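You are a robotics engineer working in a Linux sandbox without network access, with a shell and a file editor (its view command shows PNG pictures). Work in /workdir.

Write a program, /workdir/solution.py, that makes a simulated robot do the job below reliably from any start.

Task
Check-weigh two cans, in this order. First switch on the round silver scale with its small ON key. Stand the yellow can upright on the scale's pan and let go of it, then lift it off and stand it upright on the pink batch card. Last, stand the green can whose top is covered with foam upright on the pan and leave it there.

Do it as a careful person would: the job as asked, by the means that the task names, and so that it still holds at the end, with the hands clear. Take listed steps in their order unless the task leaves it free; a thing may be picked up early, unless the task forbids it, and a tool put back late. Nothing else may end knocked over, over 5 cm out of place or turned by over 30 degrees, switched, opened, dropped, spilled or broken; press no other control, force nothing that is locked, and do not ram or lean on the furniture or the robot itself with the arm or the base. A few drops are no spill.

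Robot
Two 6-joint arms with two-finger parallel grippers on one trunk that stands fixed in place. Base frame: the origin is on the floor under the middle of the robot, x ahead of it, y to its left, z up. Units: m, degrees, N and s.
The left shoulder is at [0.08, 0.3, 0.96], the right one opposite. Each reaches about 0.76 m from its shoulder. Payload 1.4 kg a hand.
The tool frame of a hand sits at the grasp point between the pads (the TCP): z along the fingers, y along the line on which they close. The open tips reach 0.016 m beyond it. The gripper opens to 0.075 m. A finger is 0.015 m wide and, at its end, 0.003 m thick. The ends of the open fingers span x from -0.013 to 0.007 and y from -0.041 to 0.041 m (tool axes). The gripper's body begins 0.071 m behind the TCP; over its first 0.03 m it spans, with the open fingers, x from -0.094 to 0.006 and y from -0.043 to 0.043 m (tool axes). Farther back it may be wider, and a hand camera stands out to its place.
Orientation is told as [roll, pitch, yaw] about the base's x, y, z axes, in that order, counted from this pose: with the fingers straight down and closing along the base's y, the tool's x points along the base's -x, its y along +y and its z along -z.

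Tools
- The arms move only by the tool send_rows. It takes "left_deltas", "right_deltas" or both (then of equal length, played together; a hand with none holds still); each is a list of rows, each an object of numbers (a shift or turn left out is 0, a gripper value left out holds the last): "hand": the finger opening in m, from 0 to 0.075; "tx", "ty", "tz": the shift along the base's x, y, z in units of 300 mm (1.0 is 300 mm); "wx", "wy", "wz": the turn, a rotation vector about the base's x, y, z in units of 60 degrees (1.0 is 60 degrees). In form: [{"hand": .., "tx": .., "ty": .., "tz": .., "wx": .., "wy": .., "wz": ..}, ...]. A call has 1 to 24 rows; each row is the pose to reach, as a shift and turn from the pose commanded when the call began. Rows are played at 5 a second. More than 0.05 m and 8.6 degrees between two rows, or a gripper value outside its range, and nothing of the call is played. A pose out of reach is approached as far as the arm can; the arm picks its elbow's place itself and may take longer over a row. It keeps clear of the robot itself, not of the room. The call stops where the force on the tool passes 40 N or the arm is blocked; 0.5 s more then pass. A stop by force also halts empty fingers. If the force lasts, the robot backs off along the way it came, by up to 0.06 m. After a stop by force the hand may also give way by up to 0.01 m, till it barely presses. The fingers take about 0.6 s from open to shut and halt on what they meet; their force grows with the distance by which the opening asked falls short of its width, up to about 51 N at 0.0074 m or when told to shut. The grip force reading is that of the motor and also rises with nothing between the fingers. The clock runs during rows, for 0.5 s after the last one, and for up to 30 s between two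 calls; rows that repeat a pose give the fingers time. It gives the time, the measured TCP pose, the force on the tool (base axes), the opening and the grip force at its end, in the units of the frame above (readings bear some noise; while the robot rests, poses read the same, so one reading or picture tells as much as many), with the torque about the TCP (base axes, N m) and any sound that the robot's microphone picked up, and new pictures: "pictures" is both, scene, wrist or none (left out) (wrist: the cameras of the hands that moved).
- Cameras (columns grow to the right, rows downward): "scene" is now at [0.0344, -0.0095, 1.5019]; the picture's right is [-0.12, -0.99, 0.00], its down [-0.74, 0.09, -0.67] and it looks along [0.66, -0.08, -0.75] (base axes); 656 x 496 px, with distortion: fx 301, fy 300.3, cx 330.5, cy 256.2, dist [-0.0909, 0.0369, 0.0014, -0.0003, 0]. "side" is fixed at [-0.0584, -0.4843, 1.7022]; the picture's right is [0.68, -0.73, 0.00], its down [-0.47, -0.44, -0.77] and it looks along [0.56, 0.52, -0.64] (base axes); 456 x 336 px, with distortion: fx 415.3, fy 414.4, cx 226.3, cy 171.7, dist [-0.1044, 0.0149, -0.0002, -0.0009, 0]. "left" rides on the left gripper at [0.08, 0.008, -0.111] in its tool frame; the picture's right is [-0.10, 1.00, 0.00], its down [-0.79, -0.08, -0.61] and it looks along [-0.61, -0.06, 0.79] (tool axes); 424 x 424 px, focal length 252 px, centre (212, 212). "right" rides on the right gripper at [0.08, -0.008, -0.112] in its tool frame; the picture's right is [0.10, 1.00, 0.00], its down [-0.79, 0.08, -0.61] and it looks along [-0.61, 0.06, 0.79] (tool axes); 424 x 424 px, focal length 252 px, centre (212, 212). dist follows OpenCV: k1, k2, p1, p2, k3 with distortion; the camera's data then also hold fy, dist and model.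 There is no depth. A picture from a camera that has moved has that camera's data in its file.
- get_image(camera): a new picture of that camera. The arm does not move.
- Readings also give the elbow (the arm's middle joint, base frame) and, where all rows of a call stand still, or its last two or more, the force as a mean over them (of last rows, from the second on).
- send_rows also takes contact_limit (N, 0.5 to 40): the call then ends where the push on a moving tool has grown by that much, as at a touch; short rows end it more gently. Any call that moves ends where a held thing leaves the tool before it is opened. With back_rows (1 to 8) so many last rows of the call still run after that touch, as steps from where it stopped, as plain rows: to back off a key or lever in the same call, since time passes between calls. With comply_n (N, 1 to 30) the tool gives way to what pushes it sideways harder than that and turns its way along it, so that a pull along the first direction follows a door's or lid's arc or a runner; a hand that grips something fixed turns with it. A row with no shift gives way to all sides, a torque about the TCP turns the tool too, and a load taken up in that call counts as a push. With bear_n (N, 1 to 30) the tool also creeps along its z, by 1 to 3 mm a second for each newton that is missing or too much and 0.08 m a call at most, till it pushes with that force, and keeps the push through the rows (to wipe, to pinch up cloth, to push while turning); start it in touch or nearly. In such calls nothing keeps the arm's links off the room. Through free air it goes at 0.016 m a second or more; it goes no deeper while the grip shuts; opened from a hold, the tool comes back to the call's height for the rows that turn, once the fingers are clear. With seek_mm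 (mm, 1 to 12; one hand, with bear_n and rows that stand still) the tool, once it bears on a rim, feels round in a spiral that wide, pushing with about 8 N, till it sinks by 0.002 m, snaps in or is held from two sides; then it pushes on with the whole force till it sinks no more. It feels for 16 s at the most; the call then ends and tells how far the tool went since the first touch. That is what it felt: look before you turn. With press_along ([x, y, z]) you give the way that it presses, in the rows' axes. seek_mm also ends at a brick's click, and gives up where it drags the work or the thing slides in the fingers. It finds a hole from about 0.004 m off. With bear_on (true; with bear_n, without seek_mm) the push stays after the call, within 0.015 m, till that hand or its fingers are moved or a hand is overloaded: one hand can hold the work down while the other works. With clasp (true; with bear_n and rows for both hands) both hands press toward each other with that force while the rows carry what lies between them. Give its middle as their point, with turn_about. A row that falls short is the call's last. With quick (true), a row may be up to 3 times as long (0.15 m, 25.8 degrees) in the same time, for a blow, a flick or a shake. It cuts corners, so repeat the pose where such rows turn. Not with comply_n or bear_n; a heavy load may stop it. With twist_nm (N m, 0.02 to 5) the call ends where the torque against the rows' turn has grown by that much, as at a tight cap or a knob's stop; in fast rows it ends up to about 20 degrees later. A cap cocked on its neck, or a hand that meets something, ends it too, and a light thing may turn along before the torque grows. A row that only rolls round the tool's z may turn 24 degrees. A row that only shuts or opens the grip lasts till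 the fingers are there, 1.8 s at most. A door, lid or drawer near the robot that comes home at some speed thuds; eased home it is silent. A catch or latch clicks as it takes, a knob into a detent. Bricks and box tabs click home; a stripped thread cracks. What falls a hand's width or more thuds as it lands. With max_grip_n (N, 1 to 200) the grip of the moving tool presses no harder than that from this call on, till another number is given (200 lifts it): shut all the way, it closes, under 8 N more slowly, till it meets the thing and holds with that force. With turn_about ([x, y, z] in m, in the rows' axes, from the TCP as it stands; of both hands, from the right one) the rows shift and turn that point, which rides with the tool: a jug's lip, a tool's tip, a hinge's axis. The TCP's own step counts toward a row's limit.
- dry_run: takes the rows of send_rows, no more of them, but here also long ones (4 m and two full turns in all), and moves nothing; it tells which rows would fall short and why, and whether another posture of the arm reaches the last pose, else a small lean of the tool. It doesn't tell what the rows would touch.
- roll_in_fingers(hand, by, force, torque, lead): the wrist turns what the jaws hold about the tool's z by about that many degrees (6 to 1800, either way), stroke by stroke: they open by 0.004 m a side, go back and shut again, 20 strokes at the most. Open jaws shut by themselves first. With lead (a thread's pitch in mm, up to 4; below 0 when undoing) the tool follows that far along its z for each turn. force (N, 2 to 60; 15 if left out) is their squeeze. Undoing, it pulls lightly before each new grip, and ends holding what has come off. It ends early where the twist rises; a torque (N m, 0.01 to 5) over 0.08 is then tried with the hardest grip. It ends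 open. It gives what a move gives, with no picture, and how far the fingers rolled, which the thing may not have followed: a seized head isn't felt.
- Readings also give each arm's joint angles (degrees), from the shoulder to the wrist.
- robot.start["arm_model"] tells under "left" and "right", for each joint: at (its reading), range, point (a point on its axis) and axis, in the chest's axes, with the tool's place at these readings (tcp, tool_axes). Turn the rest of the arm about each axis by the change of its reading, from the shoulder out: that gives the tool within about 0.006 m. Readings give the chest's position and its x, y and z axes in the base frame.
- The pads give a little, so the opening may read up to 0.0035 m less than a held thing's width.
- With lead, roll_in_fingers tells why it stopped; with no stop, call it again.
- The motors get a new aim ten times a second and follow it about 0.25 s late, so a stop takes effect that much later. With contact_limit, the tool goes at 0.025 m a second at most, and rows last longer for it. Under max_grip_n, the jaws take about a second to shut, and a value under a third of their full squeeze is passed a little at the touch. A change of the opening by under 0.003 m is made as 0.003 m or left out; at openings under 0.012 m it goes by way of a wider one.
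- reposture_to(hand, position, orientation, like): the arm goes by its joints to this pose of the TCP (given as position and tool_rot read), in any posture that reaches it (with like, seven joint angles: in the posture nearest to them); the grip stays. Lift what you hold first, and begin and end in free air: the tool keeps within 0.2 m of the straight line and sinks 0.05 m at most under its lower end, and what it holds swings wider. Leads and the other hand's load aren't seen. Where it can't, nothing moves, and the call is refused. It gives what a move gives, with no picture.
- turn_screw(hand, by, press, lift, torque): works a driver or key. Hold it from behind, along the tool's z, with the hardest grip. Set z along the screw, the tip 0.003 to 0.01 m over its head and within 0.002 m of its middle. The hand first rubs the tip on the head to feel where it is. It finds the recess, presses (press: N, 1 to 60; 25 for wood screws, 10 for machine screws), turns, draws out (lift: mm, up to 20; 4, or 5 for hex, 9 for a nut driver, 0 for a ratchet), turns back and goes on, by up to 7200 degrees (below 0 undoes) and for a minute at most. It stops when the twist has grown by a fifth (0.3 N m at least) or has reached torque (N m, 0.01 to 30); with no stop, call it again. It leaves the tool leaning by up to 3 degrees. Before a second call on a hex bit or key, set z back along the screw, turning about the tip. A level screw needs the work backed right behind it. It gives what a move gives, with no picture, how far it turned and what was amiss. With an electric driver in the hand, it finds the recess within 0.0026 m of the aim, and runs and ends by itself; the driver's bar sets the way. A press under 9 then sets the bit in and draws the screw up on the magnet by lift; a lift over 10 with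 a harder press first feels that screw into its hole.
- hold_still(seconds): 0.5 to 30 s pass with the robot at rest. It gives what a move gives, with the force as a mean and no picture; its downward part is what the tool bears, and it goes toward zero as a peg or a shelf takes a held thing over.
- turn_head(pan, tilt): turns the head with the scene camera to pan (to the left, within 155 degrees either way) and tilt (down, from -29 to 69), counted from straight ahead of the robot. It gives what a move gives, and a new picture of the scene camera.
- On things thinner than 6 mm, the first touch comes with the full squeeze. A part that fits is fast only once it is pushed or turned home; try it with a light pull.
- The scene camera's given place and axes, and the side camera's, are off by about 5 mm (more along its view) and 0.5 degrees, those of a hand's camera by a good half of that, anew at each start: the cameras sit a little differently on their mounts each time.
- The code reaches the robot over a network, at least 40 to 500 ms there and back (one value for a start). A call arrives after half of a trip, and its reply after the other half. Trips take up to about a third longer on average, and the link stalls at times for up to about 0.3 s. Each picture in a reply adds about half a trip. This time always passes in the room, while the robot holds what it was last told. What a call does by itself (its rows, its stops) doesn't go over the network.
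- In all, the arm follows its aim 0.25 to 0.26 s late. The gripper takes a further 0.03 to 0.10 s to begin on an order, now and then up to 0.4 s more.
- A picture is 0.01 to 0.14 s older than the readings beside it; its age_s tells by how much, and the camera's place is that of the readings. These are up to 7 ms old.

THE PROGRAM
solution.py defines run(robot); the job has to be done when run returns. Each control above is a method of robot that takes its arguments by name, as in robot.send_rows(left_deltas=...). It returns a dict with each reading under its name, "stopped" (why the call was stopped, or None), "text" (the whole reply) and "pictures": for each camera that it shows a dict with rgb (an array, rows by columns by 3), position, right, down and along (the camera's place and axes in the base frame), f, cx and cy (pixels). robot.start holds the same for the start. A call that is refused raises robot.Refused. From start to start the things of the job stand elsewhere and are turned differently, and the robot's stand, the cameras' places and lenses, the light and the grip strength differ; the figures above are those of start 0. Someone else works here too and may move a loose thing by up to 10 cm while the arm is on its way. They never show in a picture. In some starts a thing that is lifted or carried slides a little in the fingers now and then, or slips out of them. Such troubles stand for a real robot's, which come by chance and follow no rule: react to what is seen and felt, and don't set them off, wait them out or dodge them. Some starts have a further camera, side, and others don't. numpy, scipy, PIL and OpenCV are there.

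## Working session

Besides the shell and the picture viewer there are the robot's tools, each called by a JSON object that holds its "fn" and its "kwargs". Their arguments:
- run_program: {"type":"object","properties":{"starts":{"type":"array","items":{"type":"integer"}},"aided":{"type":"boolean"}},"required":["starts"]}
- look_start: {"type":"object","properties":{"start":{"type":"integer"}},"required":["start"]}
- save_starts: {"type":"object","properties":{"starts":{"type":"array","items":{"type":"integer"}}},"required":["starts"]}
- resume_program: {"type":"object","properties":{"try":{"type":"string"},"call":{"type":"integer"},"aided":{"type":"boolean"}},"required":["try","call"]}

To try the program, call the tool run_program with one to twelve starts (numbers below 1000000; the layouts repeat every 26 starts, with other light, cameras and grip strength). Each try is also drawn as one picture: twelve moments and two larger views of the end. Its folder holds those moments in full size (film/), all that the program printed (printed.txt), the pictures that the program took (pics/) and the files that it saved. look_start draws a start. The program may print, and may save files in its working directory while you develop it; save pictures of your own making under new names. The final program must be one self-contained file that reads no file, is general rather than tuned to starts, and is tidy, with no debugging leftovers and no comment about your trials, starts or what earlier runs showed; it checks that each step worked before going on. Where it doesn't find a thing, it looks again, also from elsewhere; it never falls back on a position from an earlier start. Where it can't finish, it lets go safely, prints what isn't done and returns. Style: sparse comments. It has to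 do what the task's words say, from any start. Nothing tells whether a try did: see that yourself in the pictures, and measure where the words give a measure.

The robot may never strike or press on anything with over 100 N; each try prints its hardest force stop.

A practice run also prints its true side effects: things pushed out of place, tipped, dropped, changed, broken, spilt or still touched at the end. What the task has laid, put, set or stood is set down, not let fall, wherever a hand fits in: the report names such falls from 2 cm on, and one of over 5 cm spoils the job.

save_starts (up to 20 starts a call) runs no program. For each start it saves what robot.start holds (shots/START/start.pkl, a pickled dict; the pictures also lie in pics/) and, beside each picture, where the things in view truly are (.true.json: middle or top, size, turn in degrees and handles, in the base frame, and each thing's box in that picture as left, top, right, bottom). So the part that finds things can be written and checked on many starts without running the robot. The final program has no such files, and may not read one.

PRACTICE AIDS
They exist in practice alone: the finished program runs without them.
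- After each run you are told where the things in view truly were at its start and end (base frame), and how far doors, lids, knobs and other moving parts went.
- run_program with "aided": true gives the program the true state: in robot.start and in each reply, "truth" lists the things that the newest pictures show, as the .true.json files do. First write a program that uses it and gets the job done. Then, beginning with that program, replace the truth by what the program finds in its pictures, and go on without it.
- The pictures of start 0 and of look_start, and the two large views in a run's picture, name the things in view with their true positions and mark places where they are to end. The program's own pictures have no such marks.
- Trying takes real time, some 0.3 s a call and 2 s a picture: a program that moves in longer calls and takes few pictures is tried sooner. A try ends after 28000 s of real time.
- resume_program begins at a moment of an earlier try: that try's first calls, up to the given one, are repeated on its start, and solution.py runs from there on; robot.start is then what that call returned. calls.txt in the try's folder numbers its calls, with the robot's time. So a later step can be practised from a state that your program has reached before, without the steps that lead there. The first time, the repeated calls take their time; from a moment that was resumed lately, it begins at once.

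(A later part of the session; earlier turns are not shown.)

```bash
cd /workdir && cat src/d_arm.py src/e_view.py
```

```text
# ---------------------------------------------------------------- moving an arm

class Arm:
    """One arm: its readings, the pose last commanded, and moves along paths."""

    def __init__(self, robot, hand):
        self.robot, self.hand = robot, hand
        self.read(robot.start)
        self.aim, self.shut, self.clicks = (self.position, self.axes), False, 0
        self.above_foot = GRASP_HEIGHT  # of the can that it took last
        self.camera = HandCamera(robot.start["pictures"][hand], self.position, self.axes)

    @property
    def holding(self):
        return self.shut and self.opening > 0.05

    def read(self, reply):
        rot = Rotation.from_euler("xyz", reply[self.hand + "_tool_rot"], degrees=True)
        self.position = np.array(reply[self.hand + "_position"])
        self.axes = rot.as_matrix() * [-1, 1, -1]
        self.pose = pose_of(self.position, self.axes)
        self.posture = Posture(self.hand, self.position, self.axes)
        self.opening = reply[self.hand + "_gripper_width"]
        self.reply = reply

    def send(self, positions, axes, opening=None, **options):
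        """Command these poses in turn; raises Stopped if the call ends early."""
        turns = Rotation.from_matrix(axes @ self.aim[1].T).as_rotvec(degrees=True)
        rows = [dict(zip(("tx", "ty", "tz", "wx", "wy", "wz"), row))
                for row in np.c_[(positions - self.aim[0]) / 0.3, turns / 60].tolist()]
        if opening is not None:
            rows = [dict(row, hand=opening) for row in rows]
        self.read(self.robot.send_rows(**{self.hand + "_deltas": rows}, **options))
        self.aim = positions[-1], axes[-1]
        self.clicks += self.reply["text"].count("click")
        LOG(self, rows)
        if self.reply["stopped"] or "out of reach" in self.reply["text"]:
            self.aim = self.position, self.axes
            raise Stopped(self.reply["stopped"] or "out of reach")

    def commands(self, path, loads, keep_lead):
        """How long the commanded way is up to each pose of a path that begins at the tool, and the
        commands at any such lengths. What the command now leads the tool by is kept or faded out."""
        positions, axes = Posture(self.hand, path[:, :3], axes_of(path)).braced(loads)
        share = np.linspace(1, keep_lead, len(path))[:, None]
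        positions = positions + share * (self.aim[0] - positions[0])
        lead_turn = Rotation.from_matrix(self.aim[1] @ axes[0].T).as_rotvec()
        turned = Rotation.from_rotvec(share * lead_turn) * Rotation.from_matrix(axes)
        steps = np.maximum(np.linalg.norm(np.diff(positions, axis=0), axis=1),
                           0.34 * (turned[1:] * turned[:-1].inv()).magnitude())
        run = np.r_[0, np.cumsum(steps + 1e-9)]

        def rows(at):
            at = at.clip(0, run[-1])
            return (np.stack([np.interp(at, run, column) for column in positions.T], -1),
                    Slerp(run, turned)(at).as_matrix())

        return run, rows

    def follow(self, corners, speed=0.15, keep_lead=True):
        """Go along the corners, bearing no load."""
        path = subdivide(np.array([self.pose, *corners]), 40)
        run, rows = self.commands(path, np.zeros(len(path)), keep_lead)
        count = int(np.ceil(run[-1] / (speed / 5) * 1.25))
        for chunk in np.array_split(np.arange(count), int(np.ceil(count / 23))):
            t = np.r_[np.arange(1, len(chunk) + 1) / len(chunk), 1]
            eased = t - 0.04 * np.sin(2 * np.pi * t)
            self.send(*rows((chunk[0] + len(chunk) * eased) / count * run[-1]))

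    def stroke(self, corners, loads, keep_lead, **options):
        """Go along the corners, braced for their loads, in one call that begins and ends
        without a load: at the end of a call, a braced arm would be taken for a blocked one."""
        path = subdivide(np.array([self.pose, *corners]), 40)
        run, rows = self.commands(path, subdivide(np.r_[0, loads][:, None], 40)[:, 0], keep_lead)
        ends, counts = run[::40], np.ones(len(corners), int)
        while counts.sum() < 24:
            counts[np.argmax(np.diff(ends) / counts)] += 1
        if (np.diff(ends) / counts).max() > 0.048:
            options["quick"] = True
        SAY('   stroke', counts, (np.diff(ends)*1000).round())
        self.send(*rows(np.interp(np.arange(1, 25), np.r_[0, np.cumsum(counts)], ends)), **options)

    def relax(self):
        """Bring the command to the tool, so that it presses on nothing."""
        self.follow([self.pose], 0.04, keep_lead=False)

    def settle(self, pose, aside=0.002, height=0.004, tries=3):
        """Correct the command until the tool reads at the pose."""
        for _ in range(tries):
            miss = pose - self.pose
            if np.hypot(*miss[:2]) < aside and abs(miss[2]) < height and np.abs(miss[3:]).max() < 2:
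                break
            self.follow([self.pose + 0.8 * miss], 0.06)

    def grip(self, opening, rows=3):
        self.shut = opening == 0
        self.send(*(np.array([part] * rows) for part in self.aim), opening)

    def look(self):
        picture = KEEP(self.robot.get_image(camera=self.hand), self.hand, arm=self)["pictures"][self.hand]
        return self.camera.view(picture, self.opening)

    def travel(self, goal, posts):
        """Take the empty hand to the goal, round the posts."""
        posts = posts + np.array([0, 0, 0, DROOP])
        path, least = route(self.pose, goal, lambda p: slack(self.hand, p, posts, self.opening),
                            np.array([0.06, 0.06, 0.06, 20, 12, 15]))
        SAY(self.hand, 'travel', goal.round(3), 'least', round(float(least), 3), len(path))
        self.follow(path[1:], keep_lead=False)

# ---------------------------------------------------------------- pictures

def search(score, start, spread, first=2000, size=80, rounds=45):
    """The best parameters near start, and their score, by differential evolution."""
    rng = np.random.default_rng(0)
    pool = start + spread * rng.uniform(-1, 1, (first, len(start)))
    value = score(pool)
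    best = np.argsort(-value)[:size]
    pool, value = pool[best], value[best]
    for turn in range(rounds):
        leaders = np.argsort(-value)[rng.integers(max(3, size // 2 - turn), size=size)]
        a, b = pool[rng.integers(size, size=(2, size))]
        fresh = pool[leaders] + rng.uniform(0.1, 0.8, (size, 1)) * (a - b)
        fresh_value = score(fresh)
        better = fresh_value > value
        pool[better], value[better] = fresh[better], fresh_value[better]
    return pool[value.argmax()], value.max()


def sample(image, pixels):
    flat = pixels.reshape(-1, 2).astype(np.float32)
    rows = np.resize(flat, (len(flat) // 512 + 1, 512, 2))
    found = cv2.remap(image, rows, None, cv2.INTER_LINEAR).reshape(-1, *image.shape[2:])
    return found[:len(flat)].reshape(pixels.shape[:-1] + image.shape[2:])


def polyline(corners, parts):
    """Points along the legs between the corners, and the legs' directions."""
    corners = np.asarray(corners, float)
    legs = np.repeat(np.diff(corners, axis=0), parts, 0)
    t = np.concatenate([(np.arange(n) + 0.5) / n for n in np.broadcast_to(parts, len(corners) - 1)])
    points = np.repeat(corners[:-1], parts, 0) + t[:, None] * legs
    return points, legs / np.linalg.norm(legs, axis=1, keepdims=True)


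def placed(points, parameters):
    """Points turned about the origin and shifted, for rows of (x, y, z, rotation vector)."""
    turns = Rotation.from_rotvec(parameters[:, 3:], degrees=True).as_matrix()
    return points @ turns.transpose(0, 2, 1) + parameters[:, None, :3]


class View:
    """A picture and its camera. Colours are logs: brightness, red/green and blue/green."""

    def __init__(self, picture):
        self.position = np.array(picture["position"], float)
        self.axes = np.array([picture[key] for key in ("right", "down", "along")], float)
        self.focal = picture["f"], picture.get("fy", picture["f"])
        self.centre = picture["cx"], picture["cy"]
        self.dist = [float(k) for k in picture.get("dist", np.zeros(5))]
        self.rgb = rgb = cv2.GaussianBlur(picture["rgb"].astype(np.float32), (0, 0), 0.7)
        red, green, blue = np.log(rgb + 4).transpose(2, 0, 1)
        self.colour = np.dstack([(red + green + blue) / 3, red - green, blue - green])
        grey = (np.abs(self.colour[..., 1:]).max(-1) < 0.25) & (rgb.max(-1) < 240) & (rgb.min(-1) > 25)
        self.colour -= np.median(self.colour[grey], 0) if grey.any() else 0
        self.colour[rgb.min(-1) > 232, 1:] = 0
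        self.exposed = (rgb.max(-1) < 247).astype(np.float32)
        self.clear = np.ones(rgb.shape[:2], np.float32)
        self.slopes = {}

    def pixels(self, points):
        local = (points - self.position).astype(np.float32) @ self.axes.T.astype(np.float32)
        depth = local[..., 2].clip(0.01)
        x, y = local[..., 0] / depth, local[..., 1] / depth
        if any(self.dist):
            k1, k2, p1, p2, _ = self.dist
            r = np.minimum(x * x + y * y, 3)
            k = 1 + r * (k1 + k2 * r)
            x, y = (x * k + 2 * p1 * x * y + p2 * (r + 2 * x * x),
                    y * k + 2 * p2 * x * y + p1 * (r + 2 * y * y))
        return np.stack([self.focal[0] * x + self.centre[0], self.focal[1] * y + self.centre[1]], -1)

    def at(self, image, points):
        return sample(image, self.pixels(points))

    def hide(self, centres, radii):
        """Leave the picture behind these balls out of account."""
        depths = (centres - self.position) @ self.axes[2]
        for pixel, radius, depth in zip(self.pixels(centres), radii, depths):
            if depth > 0.05 and np.abs(pixel).max() < 2000:
                size = self.focal[0] * radius / depth
                cv2.circle(self.clear, tuple(int(p) for p in pixel), int(size + 1), 0, -1)

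    def across(self, points, ahead):
        """Pixels of points on a curve, and its normals there, from points just ahead on it."""
        pixels = self.pixels(points)
        step = self.pixels(ahead) - pixels
        step /= np.hypot(step[..., :1], step[..., 1:]) + 1e-9
        return pixels, step[..., ::-1] * np.float32([1, -1])

    def edges(self, pixels, normals, blur=1.0, full=0.06):
        """How clearly an edge runs through each pixel, from 0 to 1."""
        if blur not in self.slopes:
            smooth = cv2.GaussianBlur(self.colour * np.float32([0.7, 1, 1]), (0, 0), blur)
            gx, gy = (cv2.Sobel(smooth, -1, *order, scale=blur / 8) for order in ((1, 0), (0, 1)))
            self.slopes[blur] = np.dstack([dot(gx, gx), dot(gx, gy), dot(gy, gy)])
        xx, xy, yy = np.moveaxis(sample(self.slopes[blur], pixels), -1, 0)
        nx, ny = normals[..., 0], normals[..., 1]
        normal = (xx * nx * nx + 2 * xy * nx * ny + yy * ny * ny).clip(0)
        strength = np.sqrt((normal - 3 * (xx + yy - normal)).clip(0))
        return strength / (strength + full)
```

```bash
cd /workdir && cat src/f_find.py src/g_hand.py
```

```text
# ---------------------------------------------------------------- finding things

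PAINTS = {"yellow": ["yellow", "blue"], "green": ["green", "purple"]}


def ramp(value, low, high):
    return ((value - low) / (high - low)).clip(0, 1)


def paint(view, name):
    """How much each pixel looks like the named colour, from 0 to 1."""
    light, red, blue = np.moveaxis(view.colour, -1, 0)
    if name == "yellow":
        return ramp(-blue - 2.2 * red.clip(0.05), 0.08, 0.26) * ramp(red, -0.08, -0.02)
    if name == "blue":
        return ramp(blue - red, 0.42, 0.62) * ramp(blue, 0.22, 0.32)
    if name == "purple":
        return ramp(red, 0.03, 0.1) * ramp(blue - 0.6 * red, -0.07, 0) * ramp(light, 0.4, 0)
    if name == "pink":
        return ramp(red, 0.07, 0.16) * ramp(blue - 0.15 * red, -0.02, 0.03) * ramp(light, -0.4, -0.1)
    if name == "green":
        return ramp(red, -0.05, -0.11) * ramp(blue, 0.03, -0.01) * ramp(blue, -0.2, -0.12) * view.exposed
    cream = ramp(blue, -0.015, -0.045) * ramp(blue, -0.2, -0.14) * ramp(red, 0.09, 0.05) * view.exposed
    if name == "foam":
        grain = cv2.medianBlur(np.abs(light - cv2.GaussianBlur(light, (0, 0), 2)), 5)
        return cream * ramp(grain, 0.02, 0.04)
    return cream


def ring(radius, height, angles):
    return np.asarray(radius)[..., None] * unit(angles) + np.asarray(height)[..., None] * UP


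def seen_mean(values, seen):
    """The mean over the points in sight; with few of them it tends to zero."""
    return dot(values, seen) / (seen.sum(-1) + 0.15 * seen.shape[-1]) * 1.15


def tipped(axes):
    """Frames, as rows, whose third axis is tipped from straight up to these axes."""
    angles = np.arccos(axes[..., 2:].clip(-1, 1))
    return Rotation.from_rotvec(np.cross(axes, UP) / np.sinc(angles / np.pi)).as_matrix()


class CanModel:
    """Rates places of a can in one picture, given by the middle of its foot and its frame."""

    def __init__(self, view, colour, close_up=False):
        self.view = view
        foamy = ["foam" if close_up else "cream"] if colour == "green" else []
        paints = [paint(view, name) for name in PAINTS[colour] + foamy]
        self.own = np.max(paints, 0)
        if close_up:
            self.own = cv2.morphologyEx(cv2.medianBlur(self.own, 3), cv2.MORPH_CLOSE, np.ones((9, 9)))
        self.maps = np.dstack([paints[0], self.own, view.clear])

    def facing(self, feet, frames=UPRIGHT):
        """The camera's bearing from the can, half the angle of the side that it sees, and its height."""
        x, y, z = np.moveaxis(frames @ (self.view.position - feet)[..., None], 1, 0)
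        return np.degrees(np.arctan2(y, x)), np.degrees(np.arccos(CAN_RADIUS / np.hypot(x, y).clip(0.04))), z

    def colours(self, feet, frames=UPRIGHT):
        """The share of the can's colours on its side, less that beside it."""
        bearing, half, _ = self.facing(feet, frames)
        turn, height = (a.ravel() for a in np.meshgrid(np.linspace(-0.75, 0.75, 5),
                                                       np.linspace(0.02, 0.135, 6)))
        side = feet[:, None] + ring(CAN_RADIUS, height, bearing + half * turn) @ frames
        main, own, seen = np.moveaxis(self.view.at(self.maps, side), -1, 0)
        beside = feet[:, None] + ring(0.043, height[::2], bearing + half * np.resize([1, -1], 15)) @ frames
        spill = self.view.at(self.own, beside).mean(1)
        return seen_mean(own, seen) * ramp(seen_mean(main, seen), 0, 0.1) - 0.4 * spill

    def outline(self, feet, frames):
        """Points round the can's outline, and points just ahead of them."""
        bearing, half, height = self.facing(feet, frames)
        heights, arc = np.linspace(0.012, 0.14, 16), np.linspace(-60, 60, 8)
        lid, base = height > 0.2, height < 0
        return [feet[:, None] + np.concatenate([
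            ring(CAN_RADIUS, heights + step / 1000, bearing + half),
            ring(CAN_RADIUS, heights - step / 1000, bearing - half),
            ring(LID_RADIUS + 0.001, CAN_HEIGHT, bearing + arc + np.where(lid, 180 + step, -step)),
            ring(CAN_RADIUS - 0.002, 0.004, bearing + arc + np.where(base, 180 - step, step))], 1) @ frames
            for step in (0, 2)]

    def edges(self, feet, frames=UPRIGHT, blur=1.0, fill=0.15, spill=0.3):
        pixels, normals = self.view.across(*self.outline(feet, frames))
        outside, inside = (sample(self.own, pixels + way * 2.5 * blur * normals) for way in (-1, 1))
        clarity = 0.7 * self.view.edges(pixels, normals, blur) + fill * inside - spill * outside
        return seen_mean(clarity, sample(self.view.clear, pixels))


def foam(view, feet):
    """How creamy the tops of cans at these places are, from 0 to 1; bare lids are neutral."""
    top = feet[:, None] + ring(np.resize([0.008, 0.018], 18), CAN_HEIGHT, np.arange(0, 360, 20.0))
    cream = paint(view, "cream") * ramp(view.colour[..., 1], -0.06, -0.03)
    return seen_mean(view.at(cream, top), view.at(view.clear * view.exposed, top))


def grid(middle, within, step):
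    """Places on a level square."""
    x, y = (np.arange(m - w, m + w, step) for m, w in zip(middle, np.broadcast_to(within, 2)))
    return np.stack(np.meshgrid(x, y, middle[2]), -1).reshape(-1, 3)


def peaks(places, value, least, most):
    """The best places, no nearer to each other than two cans can stand."""
    value, found = value.copy(), []
    while value.max() > least and len(found) < most:
        found.append(places[value.argmax()])
        value[np.linalg.norm(places - found[-1], axis=1) < 0.056] = 0
    return found


def find_can(view, colour, middle, within):
    """The yellow or the foam-topped green can in a head picture: its foot, and a score."""
    model, feet = CanModel(view, colour), grid(middle, within, 0.007)

    def topped(places):
        return ramp(foam(view, places), 0.3, 0.7) if colour == "green" else np.ones(len(places))

    def rate(xy):
        places = np.c_[xy, np.full(len(xy), middle[2])]
        return model.edges(places) + 0.3 * model.colours(places)

    best = None, 0.0
    for first in peaks(feet, model.colours(feet) * topped(feet), 0.25, 3):
        xy, score = search(rate, first[:2], np.array([0.025, 0.015]), 400, 20, 14)
        foot = np.r_[xy, middle[2]]
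        if score > best[1] and topped(foot[None])[0] > 0.5:
            best = foot, score
    return best


def find_fallen_can(view, colour, stood):
    """A can on its side in a head picture: its foot, its axis and a score.
    It has fallen away from where it stood, so the end nearer to that place is its foot."""
    model = CanModel(view, colour)

    def posed(p):
        axes = unit(p[:, 2])
        axes *= np.where(dot(axes[:, :2], p[:, :2] - stood[:2]) < 0, -1, 1)[:, None]
        return np.c_[p[:, :2], np.full(len(p), TABLE + CAN_RADIUS)] - CAN_HEIGHT / 2 * axes, tipped(axes)

    rough, _ = search(lambda p: model.colours(*posed(p)), np.r_[stood[:2], 0], np.array([0.25, 0.25, 90]),
                      15000, 40, 15)
    pose, score = search(lambda p: model.edges(*posed(p)) + 0.3 * model.colours(*posed(p)), rough,
                         np.array([0.025, 0.025, 15]), 2500, 30, 20)
    (foot,), (frame,) = posed(pose[None])
    return foot, frame[2], score


def painted_end(view, colour, foot, axis):
    """How much of the can's paint shows where its bare end should face the camera, from 0 to 1."""
    end = CAN_HEIGHT * ((view.position - foot) @ axis > CAN_HEIGHT / 2)
    disc = foot + ring(np.resize([0.006, 0.016], 18), end, np.arange(0, 360, 20.0)) @ tipped(axis)
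    return view.at(np.maximum(*(paint(view, name) for name in PAINTS[colour])), disc).mean()


def along_can(foot, axis, count):
    return foot + np.linspace(0.02, 0.14, count)[:, None] * axis


def mask_can(view, foot, axis=UP):
    view.hide(along_can(foot, axis, 8), np.full(8, CAN_RADIUS + 0.001))


def find_lids(view, middle, within):
    """The feet of green cans with bare lids, also where they hide each other's sides."""
    model, feet = CanModel(view, "green"), grid(middle, within, 0.004)
    bearing, _, _ = model.facing(feet)
    green = model.maps[..., 0]
    collar = view.at(green, feet[:, None] + ring(0.031, 0.143, bearing + np.linspace(-70, 70, 7))).mean(1)
    feet, collar = feet[collar > 0.3], collar[collar > 0.3]
    if not len(feet):
        return []
    angles = np.arange(0, 360, 18.0)
    lid = view.at(green, feet[:, None] + ring(0.02, CAN_HEIGHT, angles)).mean(1)
    rim = view.edges(*view.across(*(feet[:, None] + ring(LID_RADIUS, CAN_HEIGHT, angles + step)
                                    for step in (0, 2)))).mean(1)
    return peaks(feet, rim * collar * (1 - 2 * lid), 0.2, 12)


def flat(points, parameters):
    """Points turned about the vertical and shifted, for rows of (x, y, yaw)."""
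    ahead, across = unit(parameters[:, 2:]), unit(parameters[:, 2:] + 90)
    shift = np.c_[parameters[:, :2], 0 * parameters[:, 0]][:, None]
    return shift + points[:, :1] * ahead + points[:, 1:2] * across + points[:, 2:] * UP


def on_key(scale):
    return flat(ON_KEY[None] + TABLE * UP, scale[None])[0, 0]


def blobs(view, image, middle, within):
    """The strongest patches of an image, as places on the table near the middle."""
    x, y = np.meshgrid(*(m + np.arange(-within - 0.1, within + 0.1, 0.003) for m in middle[:2]))
    level = view.at(image, np.dstack([x, y, 0 * x + TABLE]))
    level = cv2.GaussianBlur(level, (0, 0), 5) - cv2.GaussianBlur(level, (0, 0), 15)
    tops = (level == ndimage.maximum_filter(level, 9)) & (level > 0.12)
    tops &= np.hypot(x - middle[0], y - middle[1]) < within
    return np.c_[x[tops], y[tops]][np.argsort(-level[tops])[:3]]


def find_board(view, middle):
    """How far ahead the wooden board at the back of the table begins."""
    _, red, blue = np.moveaxis(view.colour, -1, 0)
    wood = ramp(red, 0.14, 0.2) * ramp(blue, -0.1, -0.18)
    x, y = np.meshgrid(middle[0] + np.arange(0, 0.4, 0.003), middle[1] + np.arange(-0.1, 0.4, 0.02))
    hits = view.at(wood, np.dstack([x, y, 0 * x + TABLE])) > 0.5
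    return np.median(np.where(hits, x, x.max()).min(1))


def find_card(view, pan, known):
    """The pink card in a head picture: (x, y, yaw), and the share of it that shows.
    A partly hidden card keeps its known place as long as the picture agrees with that."""
    pink = paint(view, "pink")
    evidence = (pink - 0.3) * np.maximum(view.clear, pink)
    x, y = np.meshgrid(np.linspace(-0.48, 0.48, 25), np.linspace(-0.467, 0.467, 15))
    sheet = np.c_[np.c_[x.ravel(), y.ravel()] * CARD_SIZE, np.full(x.size, TABLE + 0.002)]

    def rate(places):
        return view.at(evidence, flat(sheet, places)).mean(1)

    patches = blobs(view, pink, pan, 0.45) if known is None else blobs(view, pink, known, 0.16)
    fits = [search(rate, np.r_[xy, 0], np.array([0.055, 0.055, 90]), 800, 30, 20) for xy in patches]
    if not fits:
        return None, 0.0
    card, score = max(fits, key=lambda fit: fit[1])
    if known is not None and score < 0.62 and rate(known[None])[0] > score - 0.06:
        card = known
    return card, view.at(pink, flat(sheet, card[None])).mean()


def circle(centre, radius, count):
    angles = np.arange(count) * 360 / count
    return centre + radius * unit(angles), unit(angles + 90)


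def rectangle(centre, half):
    return polyline(centre + half * [[1, 1, 0], [-1, 1, 0], [-1, -1, 0], [1, -1, 0], [1, 1, 0]], [3, 5, 3, 5])


class ScaleModel:
    """Rates poses of the scale. Its frame stands on the table under the pan, x to the display."""

    def __init__(self, view):
        self.view = view
        self.greenness = -view.colour[..., 1] - view.colour[..., 2]
        keys = [ON_KEY, ON_KEY * [1, -1, 1]]
        curves = [circle(PAN_HEIGHT * UP, PAN_RADIUS, 32), rectangle(DISPLAY, DISPLAY_HALF),
                  *(circle(key, KEY_RADIUS, 8) for key in keys)]
        points, directions = (np.concatenate(part) for part in zip(*curves))
        patches = [rectangle(DISPLAY, DISPLAY_HALF + [d, d, 0]) for d in (-0.003, 0.003)]
        patches += [circle(key, radius, 4) for radius in (0.004, 0.012) for key in keys]
        self.points = np.concatenate([points, points + 0.001 * directions, *(p for p, _ in patches)])

    def rate(self, points, blur=1.0):
        view, light = self.view, self.view.colour[..., 0]
        curve, ahead, glass, frame, keys, round_keys = np.split(points, [64, 128, 144, 160, 168], 1)
        pixels, normals = view.across(curve, ahead)
        edges = seen_mean(view.edges(pixels, normals, blur), sample(view.clear, pixels))
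        green = ramp(view.at(self.greenness, glass) - view.at(self.greenness, frame), 0, 0.12)
        dark = ramp(view.at(light, round_keys) - view.at(light, keys), 0, 0.4)
        return (edges + 0.3 * seen_mean(green, view.at(view.clear, glass))
                + 0.15 * seen_mean(dark, view.at(view.clear, keys)))


def find_scale(view, middle, within):
    """The scale, with nothing on its pan, in a head picture: (x, y, yaw), and a score."""
    model, places = ScaleModel(view), grid(middle, within, 0.004)
    light, red, blue = np.moveaxis(view.colour, -1, 0)
    rough = np.abs(cv2.GaussianBlur(light, (0, 0), 1) - cv2.GaussianBlur(light, (0, 0), 2))
    plain = ramp(np.maximum(np.abs(red - 0.02), np.abs(blue)), 0.11, 0.06) * ramp(rough, 0.06, 0.015)
    table = np.maximum(ramp(blue - red, 0.06, 0.14) * ramp(red, -0.02, -0.06), 1 - view.exposed)
    angles = np.arange(0, 360, 15.0)
    disc, round_it = ring(np.resize([0.02, 0.045, 0.045], 24), PAN_HEIGHT, angles), ring(0.125, 0.0, angles)
    body = [unit(angles + step) * BODY_HALF + BODY + TABLE * UP for step in (0, 1)]
    places = places[view.at(cv2.blur(plain, (9, 9)), places + PAN_HEIGHT * UP) > 0.4]
    if not len(places):
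        return None, 0.0

    def setting(where):
        return view.at(plain, where[:, None] + disc).mean(1) * ramp(
            view.at(table, where[:, None] + round_it).mean(1), -0.3, 0.3)

    def rate(p):
        outline = view.edges(*view.across(*(flat(points, p) for points in body)), blur=1.5).mean(1)
        return (model.rate(flat(model.points + TABLE * UP, p)) + 0.5 * outline
                + 0.5 * setting(np.c_[p[:, :2], np.full(len(p), TABLE)]) - 0.5)

    rim = [places[:, None] + ring(PAN_RADIUS, PAN_HEIGHT, angles + step) for step in (0, 1)]
    pixels, normals = view.across(*rim)
    value = seen_mean(view.edges(pixels, normals), sample(view.clear, pixels)) * setting(places)
    fits = [search(rate, np.r_[place[:2], 0], np.array([0.008, 0.008, 180]), 2500, 40, 20)
            for place in peaks(places, value, 0.08, 5)]
    return max(fits, key=lambda fit: fit[1], default=(None, 0.0))

# ---------------------------------------------------------------- the hand cameras

FINGER = np.array([(-0.035, 0, -0.03), (-0.011, 0, 0.009), (0.0075, 0, 0.012), (0.0075, 0.002, 0.012),
                   (0.0084, 0.006, -0.0155), (0.007, 0.02, -0.045), (0.007, 0.025, -0.06),
                   (-0.06, 0, -0.06)])


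class HandCamera:
    """A hand's camera. The fingers in its pictures tell where it really sits."""

    def __init__(self, picture, position, axes):
        view = View(picture)
        self.place, self.axes = (view.position - position) @ axes, view.axes @ axes
        self.shift, self.sureness = np.zeros(3), 0.0

    def view(self, picture, opening):
        """The picture with the gripper masked out."""
        view = View(picture)
        axes = view.axes.T @ self.axes
        position = view.position - axes @ self.place
        if opening > 0.06:
            self.calibrate(view, position, axes, opening)
        view.position -= axes @ self.shift
        for side in (1, -1):
            finger = view.pixels(position + (FINGER + [0, opening / 2, 0]) * [1, side, 1] @ axes.T)
            cv2.fillPoly(view.clear, [finger.round().astype(np.int32)], 0)
        view.clear[280:] = 0
        view.clear = cv2.erode(view.clear, np.ones((7, 7)))
        return view

    def calibrate(self, view, position, axes, opening):
        points, directions = polyline(FINGER[:6] + [0, opening / 2, 0], [8, 2, 2, 7, 7])
        points, directions = (np.r_[p, p * [1, -1, 1]] for p in (points, directions))
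        outward = 1.5 * np.repeat([1, -1], len(points) // 2)[:, None]

        def rate(shifts):
            moved = position + (points + shifts[:, None]) @ axes.T
            pixels, normals = view.across(moved, moved + 0.002 * directions @ axes.T)
            outside, inside = (sample(view.colour[..., 0], pixels + way * outward * normals)
                               for way in (1, -1))
            return np.tanh((outside - inside) / 0.6).mean(1) - 0.01 * dot(shifts, shifts) / 0.005 ** 2

        shift, sureness = search(rate, np.zeros(3), np.full(3, 0.009), 1500, 30, 25)
        if sureness > max(0.5, self.sureness):
            self.shift, self.sureness = shift, sureness


def measure_scale(view, scale, within):
    """The scale as the hand sees it: its ON key, the ink on its display, and a score."""
    model = ScaleModel(view)

    def from_key(points):
        return flat(points - ON_KEY, scale[None] * [0, 0, 1])[0]

    key, points = on_key(scale), from_key(model.points)
    spread = np.array([within, within, 0.015, 5, 5, 6])

    def rate(blur):
        return lambda p: model.rate(key + placed(points, p), blur) - 0.012 * dot(p / spread, p / spread)

    rough, _ = search(rate(2.5), np.zeros(6), spread, 5000, 100, 30)
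    pose, score = search(rate(1.0), rough, np.array([0.005, 0.005, 0.005, 3, 3, 3]), 1000, 60, 40)
    glass = from_key(grid(DISPLAY, [0.0052, 0.0142], 0.0005))
    return key + pose[:3], ink(view, (key + placed(glass, pose[None])).reshape(57, 21, 3)), score


def ink(view, glass):
    """How strongly digits stand out on the display; None where glare or a finger hides it."""
    light = cv2.GaussianBlur(view.at(view.colour[..., 0], glass), (0, 0), 0.8)
    strokes = np.percentile(cv2.morphologyEx(light, cv2.MORPH_BLACKHAT, np.ones((9, 1))), 88)
    glare = np.median(view.at(view.rgb, glass).min(-1)) > 205 and strokes < 0.03
    return None if glare or view.at(view.clear, glass).mean() < 0.97 else strokes


def measure_can(view, colour, foot, axis, within):
    """The can as the hand sees it: the middle of its top, its axis, and a score."""
    model, frame = CanModel(view, colour, close_up=True), tipped(axis)
    feet = grid(foot, within, 0.006)
    distance = np.linalg.norm(np.cross(feet - view.position, axis), axis=1)
    feet, distance = feet[distance > 0.07], distance[distance > 0.07]
    spread = np.array([0.02, 0.02, 0.03, 7, 7])

    def posed(p):
        frames = Rotation.from_rotvec(np.c_[-p[:, 3:], 0 * p[:, 0]], degrees=True).as_matrix() @ frame
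        return p[:, :3] + 0.1 * (axis - frames[:, 2]), frames

    def rate(blur):
        def score(p):
            places, frames = posed(p)
            odd = (p[:, 2:] - [foot[2], 0, 0]) / spread[2:]
            astray = ramp(np.linalg.norm(p[:, :2] - foot[:2], axis=1), 0.012, 0.04)
            return (model.edges(places, frames, blur, 0.25, 0.75) + 0.2 * model.colours(places, frames)
                    - 0.02 * dot(odd, odd) - 0.06 * astray)
        return score

    fits = []
    for first in [foot, *peaks(feet, (model.colours(feet, frame) - 0.3) / distance, 0, 2)]:
        rough, _ = search(rate(2.5), np.r_[first, 0, 0], spread, 4000, 80, 20)
        fits.append(search(rate(1.2), rough, 0.35 * spread, 1500, 60, 35))
    pose, score = max(fits, key=lambda fit: fit[1])
    (place,), ((_, _, lean),) = posed(pose[None])
    return place + CAN_HEIGHT * lean, lean, score
```

```bash
cd /workdir && cat src/h_grasp.py src/i_scene.py
```

```text
# ---------------------------------------------------------------- choosing grasps

TILTS, LEANS = np.arange(50, 91, 5.0), np.arange(55, 136, 10.0)
GRASP_HEIGHT, STAND_OFF, LIFT = 0.122, 0.085, 0.04
BALANCED = 0.088  # taken farther from its middle, a level can pivots in the fingers
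UNLOADING_CREEP = 0.003
FINGERTIP, FINGERTIP_RADIUS = np.array([-0.003, 0.0, 0.006]), 0.01


def shifted(pose, ahead=0.0, up=0.0):
    """The pose moved along its heading and upward."""
    shift = np.asarray(ahead)[..., None] * unit(pose[..., 3]) + np.asarray(up)[..., None] * UP
    return pose + np.concatenate([shift, 0 * shift], -1)


def can_posts(foot, axis=UP):
    if axis[2] > 0.5:
        return [(foot[0], foot[1], CAN_RADIUS, foot[2] + CAN_HEIGHT)]
    return [(x, y, CAN_RADIUS + 0.004, z + CAN_RADIUS) for x, y, z in along_can(foot, axis, 4)]


def side_grasps(hand, feet, posts, tilts=TILTS, step=5, height=GRASP_HEIGHT):
    """For each place and tilt, the best pose to take or leave a can there, and its slack."""
    feet = np.atleast_2d(feet)
    turns = np.arange(-70, 71, step)
    towards = feet - shoulder(hand)
    poses = np.zeros((len(feet), len(tilts), len(turns), 6))
    poses[..., :3] = (feet + height * UP)[:, None, None]
    poses[..., 3] = np.degrees(np.arctan2(towards[:, 1], towards[:, 0]))[:, None, None] + turns
    poses[..., 4] = np.asarray(tilts)[:, None]
    moves = [(0.006, -0.004), (0.004, LIFT), (-STAND_OFF / 2, 0), (-STAND_OFF, 0)]
    spare = np.min([slack(hand, shifted(poses, *move), posts) for move in moves], 0)
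    value = np.minimum(spare, 0.028) + 0.05 * spare - 3e-5 * np.abs(turns)
    best = value.argmax(-1)[..., None]
    return (np.take_along_axis(poses, best[..., None], 2)[:, :, 0],
            np.take_along_axis(value, best, 2)[..., 0] - 5e-5 * np.abs(np.asarray(tilts) - 65))


def plan_move(foot, goal, posts, spots):
    """The hand, its grasp, and where to take the can: to the goal or, if no hand serves
    both ends well, to a free spot from where the goal can be served."""
    ends = {hand: side_grasps(hand, [foot, goal], posts) for hand in SIDE}

    def best(values):
        hand = max(SIDE, key=lambda h: values[h].max())
        return values[hand].max(), hand, ends[hand][0][0, values[hand].argmax()]

    value, hand, grasp = best({h: ends[h][1].min(0) for h in SIDE})
    if value < 0.018 and len(spots):
        between = {h: side_grasps(h, spots, posts, step=14)[1] for h in SIDE}
        there, onward = (np.max([np.minimum(between[h], ends[h][1][end]).max(1) for h in SIDE], 0)
                         for end in (0, 1))
        detour = np.linalg.norm(spots - foot, axis=1) + np.linalg.norm(spots - goal, axis=1)
        worth = np.minimum(there, onward) + 0.2 * np.maximum(there, onward) - 0.01 * detour
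        i = worth.argmax()
        if min(there[i], onward[i]) > value + 0.005:
            _, hand, grasp = best({h: np.minimum(between[h][i], ends[h][1][0]) for h in SIDE})
            return hand, grasp, spots[i], min(there[i], onward[i])
    return hand, grasp, None, value


def plan_setting_down(hand, held, foot, goal, posts):
    """Where the hand that took a can at foot has to go so that it stands at goal."""
    if np.linalg.norm(goal - foot) < 0.04:
        leave = held + np.r_[goal - foot, 0, 0, 0]
    else:
        heading = side_grasps(hand, goal, posts, [held[4]])[0][0, 0, 3]
        leave = np.r_[goal[:2], held[2] + goal[2] - foot[2], heading, held[4:]]
        leave = shifted(leave, (held[:3] - foot) @ unit(held[3]))
    outward = (leave[:3] - shoulder(hand))[:2]
    leave[:2] -= UNLOADING_CREEP * outward / np.linalg.norm(outward)
    return leave


def backed(pose, distance):
    """The pose drawn back along its fingers."""
    shift = distance * axes_of(pose)[..., 2]
    return pose - np.concatenate([shift, 0 * shift], -1)


def top_grasps(hand, feet, bearings, posts):
    """For cans that lie with these feet and bearings: the poses that take them with each lean
    from the can's axis and each swing round it, and their slack."""
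    swings = Rotation.from_rotvec(np.outer(np.arange(-24, 25, 8), [1, 0, 0]), degrees=True).as_matrix()
    shapes = [[pose_of(np.zeros(3), swing @ axes_of(np.array([0, 0, 0, 0, lean - 90, 0]))) for swing in swings]
              for lean in LEANS]
    poses = np.tile(shapes, (*feet.shape[:2], 1, 1, 1))
    poses[..., :3] = (feet + BALANCED * unit(bearings))[:, :, None, None]
    towards = poses[..., :3] - shoulder(hand)
    outward = np.degrees(np.arctan2(towards[..., 1], towards[..., 0]))
    turn = (poses[..., 3] + bearings[:, None, None] - outward + 180) % 360 - 180
    poses[..., 3], tilt, roll = outward + turn, poses[..., 4], poses[..., 5]
    # Heading and roll are ill defined near straight down, and jump at a half turn.
    plain = (tilt > 17) & (np.abs(turn) < 115) & (np.abs(roll) < 165) & (np.abs(turn - roll) < 165)
    chosen, spare = poses[plain], np.full(plain.shape, -1.0)
    spare[plain] = np.min([slack(hand, pose, posts) for pose in
                           (chosen, shifted(chosen, up=LIFT), shifted(backed(chosen, STAND_OFF), up=DROOP))], 0)
    return poses, np.minimum(spare, 0.02)


def plan_righting(foot, axis, posts, spots):
    """How to stand a fallen can up or, if no hand can, to lay it where one can:
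    the slack, the hand, its grasp, its pose for letting go, and the can's foot and axis then."""
    middles = np.r_[[foot + CAN_HEIGHT / 2 * axis], spots + CAN_RADIUS * UP]
    way = 0.01 * np.linalg.norm(middles - middles[0], axis=1)[:, None, None]
    bearings = np.degrees(np.arctan2(axis[1], axis[0])) + np.arange(0, 360, 30.0)
    feet = middles[:, None] - CAN_HEIGHT / 2 * unit(bearings)
    room = gaps(np.stack([feet, np.roll(feet, 6, 1)], -2), CAN_RADIUS, posts)[..., None, None] - 0.01
    grasps, steep = {hand: top_grasps(hand, feet, bearings, posts) for hand in SIDE}, LEANS <= 75
    rightable = np.max([spare[:, :, steep].max((2, 3), keepdims=True) for _, spare in grasps.values()], 0)
    standing, laying = [], []
    for hand, (poses, spare) in grasps.items():
        leaves, there = side_grasps(hand, spots, posts, LEANS[steep], 14, BALANCED)
        value = np.minimum(spare[0, 0, steep], there[..., None]) - way[1:]
        spot, lean, swing = np.unravel_index(value.argmax(), value.shape)
        standing.append((value.max(), hand, poses[0, 0, lean, swing], leaves[spot, lean], spots[spot], UP))
        for _ in range(2):
            poses, spare = np.roll(poses, 6, 1), np.roll(spare, 6, 1)  # the hand turned end for end
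            value = np.minimum(np.minimum(spare[0, 0], spare), np.minimum(rightable, room))
            value += 0.2 * rightable - way[..., None]
            place, turn, lean, swing = np.unravel_index(value.argmax(), value.shape)
            laying.append((value.max(), hand, poses[0, 0, lean, swing], poses[place, turn, lean, swing],
                           feet[place, turn], unit(bearings[turn])))
    direct = max(plan[0] for plan in standing) > 0.005
    return max(standing if direct else standing + laying, key=lambda plan: plan[0])


def plan_carry(hand, start, leave, can, posts):
    """A low path for a held can, whose foot, middle and top are given in the tool frame."""
    posts = np.array(posts)

    def underside(poses):
        points = poses[..., None, :3] + can @ np.swapaxes(axes_of(poses), -1, -2)
        level = np.linalg.norm(points[..., :1, :2] - points[..., -1:, :2], axis=-1, keepdims=True) / CAN_HEIGHT
        return np.moveaxis(points - CAN_RADIUS * level * UP, -1, 0)

    def spare(poses):
        x, y, bottom = underside(poses)[..., None]
        aside = np.hypot(x - posts[:, 0], y - posts[:, 1]) - posts[:, 2] - CAN_RADIUS
        room = np.minimum(np.maximum(aside, 1.6 * (bottom - posts[:, 3] - 0.018)), 1.6 * (bottom - TABLE - 0.01))
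        return np.minimum(room.min((-1, -2)), slack(hand, poses, posts, 0.066))

    return route(shifted(start, up=LIFT), shifted(leave, up=LIFT), spare,
                 np.array([0.05, 0.05, 0.025, 15, 0, 0]),
                 lambda poses: (underside(poses)[2].min(-1) - TABLE - LIFT).clip(0) / 0.05)


def fingertip(poses):
    """The lowest point of the shut fingers' round end, from the TCP."""
    axes = axes_of(poses)
    down = -axes[..., 2, :] * [1, 0, 1]
    point = FINGERTIP + FINGERTIP_RADIUS * down / np.linalg.norm(down, axis=-1, keepdims=True)
    return (axes @ point[..., None])[..., 0]


def plan_press(key, pan, posts, hands):
    """The hand and pose that put the shut fingers on the key, with the camera looking down
    on it from the side away from the pan."""
    angles = np.stack(np.meshgrid(np.arange(-90, 91, 5.0), np.arange(20, 56, 2.5),
                                  np.arange(-90, 91, 10.0)), -1).reshape(-1, 3)
    poses = np.c_[np.zeros((len(angles), 3)), angles]
    poses[:, :3] = key - fingertip(poses)
    sight = axes_of(poses) @ [0.54, 0, -0.84]
    view = np.minimum(sight[:, 2], 0.62) - 0.3 * (sight[:, :2] @ (pan - key)[:2] > 0)
    poses, view = poses[view > 0.25], view[view > 0.25]
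    options = []
    for hand in hands:
        spare = np.min([slack(hand, shifted(poses, up=up), posts, 0, 4) for up in (0, 0.05)], 0)
        value = np.minimum(spare, 0.03) - 1e-4 * poses[:, 4] + 0.02 * view
        options.append((value.max(), hand, poses[value.argmax()]))
    return max(options, key=lambda option: option[0])[1:]

# ---------------------------------------------------------------- what stands where

GLANCES = [(0, 48), (-22, 48), (22, 48), (-10, 38), (-10, 58), (-45, 48), (45, 48)]
WORK_AREA = np.array([0.6, 0, TABLE]), np.array([0.35, 0.9])
NAMES = {"yellow": "the yellow can", "green": "the foamy green can", "pan": "the scale", "card": "the batch card"}


class Scene:
    """The places of the things, kept up to date from the head camera."""

    def __init__(self, robot, arms):
        self.robot, self.arms = robot, arms
        self.offset, self.bearing = np.zeros(3), 0.0
        self.cans, self.axes, self.row = {}, dict.fromkeys(PAINTS, UP), []
        self.card = self.scale = self.board = self.handled = None

    @property
    def pan(self):
        return np.r_[self.scale[:2], TABLE + PAN_HEIGHT]

    def place(self, where):
        return self.pan if where == "pan" else np.r_[self.card[:2], TABLE + 0.002]

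    def fallen(self, colour):
        return self.axes[colour][2] < 0.5

    def miss(self, colour, where):
        """How far the can stands off the middle of the pan or card; at 1 it is at the edge."""
        offset = self.cans[colour] - self.place(where)
        if self.fallen(colour):
            return np.inf
        if where == "pan":
            return np.linalg.norm(offset) / (PAN_RADIUS - CAN_RADIUS)
        return (np.abs(unit(self.card[2] + np.array([0, 90])) @ offset) / (CARD_SIZE / 2 - FOOT_RADIUS)).max()

    def view(self):
        view = View(KEEP(self.robot.get_image(camera="scene"), "scene", arms=self.arms)["pictures"]["scene"])
        view.position += self.offset
        for arm in self.arms.values():
            centres, radii = arm.posture.balls(arm.opening)
            view.hide(centres, radii + 0.006)
        return view

    def look_for(self, names, see):
        """Look until these things have shown, turning the head elsewhere if they don't."""
        missing = set(names) - see(self.view())
        for pan, tilt in GLANCES:
            if not missing:
                return
            self.robot.turn_head(pan=self.bearing + pan, tilt=tilt)
            missing -= see(self.view())
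        if missing:
            raise Failed("could not find " + " or ".join(NAMES[name] for name in sorted(missing)))

    def survey(self):
        """Find the things and what stands round them, and leave the head facing them."""
        self.robot.turn_head(pan=0, tilt=48)
        self.look_for(["yellow", "green", "pan"], self.search)
        middle = np.mean([self.pan, self.pan, *self.cans.values()], 0)
        self.bearing = float(np.degrees(np.arctan2(middle[1], middle[0])))
        self.robot.turn_head(pan=self.bearing, tilt=48)
        self.search(self.view())

    def search(self, view):
        """Search a whole picture; gives the names of the things that were seen."""
        seen = {colour for colour in ("yellow", "green") if self.see_can(view, colour)}
        lids = [foot for foot in find_lids(view, *WORK_AREA)
                if all(np.linalg.norm(foot - can) > 0.05 for can in self.cans.values())]
        row = [foot for foot in lids if sum(abs(foot[0] - other[0]) < 0.025 for other in lids) > len(lids) / 2]
        self.row = sorted(row, key=lambda foot: -foot[1]) or self.row
        for foot in row:
            mask_can(view, foot)
        near = min([foot[0] - 0.01 for foot in self.row] or [can[0] - 0.1 for can in self.cans.values()] or [0.25])
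        scale, score = find_scale(view, np.array([near + 0.25, 0, TABLE]), np.array([0.25, 0.9]))
        SAY("search scale", scale, score, "row", np.array(self.row)[:2, :2].round(3).tolist() if self.row else None)
        if score > 0.6:
            self.scale = scale
            self.board = find_board(view, self.pan)
            seen.add("pan")
            self.see_card(view)
        return seen

    def update(self, view, held=None):
        """Follow the things that may have moved; gives the names of those that were seen."""
        for foot in self.row:
            mask_can(view, foot)
        if held:
            mask_can(view, self.cans[held], self.axes[held])
        seen = {colour for colour in ("yellow", "green") if colour != held and self.see_can(view, colour)}
        if self.see_card(view):
            seen.add("card")
        if any(foot[2] > TABLE + 0.02 for foot in self.cans.values()):
            return seen | {"pan"}
        scale, score = find_scale(view, self.pan - PAN_HEIGHT * UP, 0.13)
        SAY("  scale", scale, score)
        if score > 0.6:
            seen.add("pan")
            if np.linalg.norm((scale - self.scale)[:2]) > 0.012:
                SAY("! scale moved", scale, self.scale)
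                self.scale = scale
        return seen

    def see_can(self, view, colour):
        foot, score, least = None, 0.0, 0.42
        if colour in self.cans:
            foot, score = find_can(view, colour, np.r_[self.cans[colour][:2], TABLE], 0.16)
        if colour in self.cans and self.scale is not None:
            on_pan, pan_score = find_can(view, colour, self.pan, 0.045)
            if pan_score > max(least, score - 0.1) and np.linalg.norm(on_pan - self.pan) < 0.055:
                foot, score = on_pan, pan_score
        if score < least:
            foot, score = find_can(view, colour, *WORK_AREA)
            least = 0.54 if colour == "yellow" else least
        SAY("  see", colour, foot, round(float(score), 2))
        fits = [(foot, UP, score)] if score >= least else []
        if colour == self.handled:
            foot, axis, score = find_fallen_can(view, colour, self.cans[colour])
            SAY("  fallen", foot, axis, score, painted_end(view, colour, foot, axis))
            fits += [(foot, axis, score - 0.05)] if score > 0.48 else []
        if fits:
            self.cans[colour], self.axes[colour], _ = max(
                fits, key=lambda fit: fit[2] - 0.3 * painted_end(view, colour, *fit[:2]))
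        if colour in self.cans:
            mask_can(view, self.cans[colour], self.axes[colour])
        return bool(fits)

    def see_card(self, view):
        card, share = find_card(view, self.pan, self.card)
        SAY("  card", card, share)
        if share > 0.22:
            self.card = card
        return share > 0.22

    def shift(self, change):
        """Bring the head camera's places into line with what a hand has measured."""
        change = np.r_[change[:2], 0]
        self.offset += change
        self.cans = {colour: foot + change for colour, foot in self.cans.items()}
        self.row = [foot + change for foot in self.row]
        self.scale = self.scale + change
        self.card = None if self.card is None else self.card + change
        self.board += change[0]

    def posts(self, without=None, scale_radius=0.09):
        """Everything in the way, as upright cylinders (x, y, radius, top)."""
        posts = [(self.board + 5, 0, 5, TABLE + 0.1)]
        for colour in sorted(set(self.cans) - {without}):
            posts += can_posts(self.cans[colour], self.axes[colour])
        if scale_radius:
            posts += [(*(self.pan + BODY[0] * unit(self.scale[2]))[:2], scale_radius, self.pan[2])]
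        if self.row:
            first, x = self.row[0], np.median([foot[0] for foot in self.row[:4]])
            unseen = [np.array([x, first[1] - 0.071 * i, TABLE]) for i in range(1, 7)]
            for foot in self.row[:4] + [foot for foot in unseen if all(
                    np.linalg.norm(foot - other) > 0.03 for other in self.row[:4])]:
                posts += can_posts(foot)
            posts += [(first[0] - 0.045, first[1] + y, 0.015, TABLE + 0.06) for y in np.arange(0, 0.17, 0.04)]
        return posts

    def free_spots(self, colour, step=0.03):
        """Places on the table where a can may wait."""
        near = (self.row[0][0] if self.row else min(foot[0] for foot in self.cans.values())) + 0.03
        spots = grid(np.array([near + 0.15, self.pan[1] + 0.28, TABLE]), np.array([0.15, 0.28]), step)
        taken = self.posts(colour) + ([] if self.card is None else [(*self.card[:2], 0.06, 1)])
        return spots[gaps(spots[:, None] + 0.01 * UP, CAN_RADIUS, taken) > 0.03]
```

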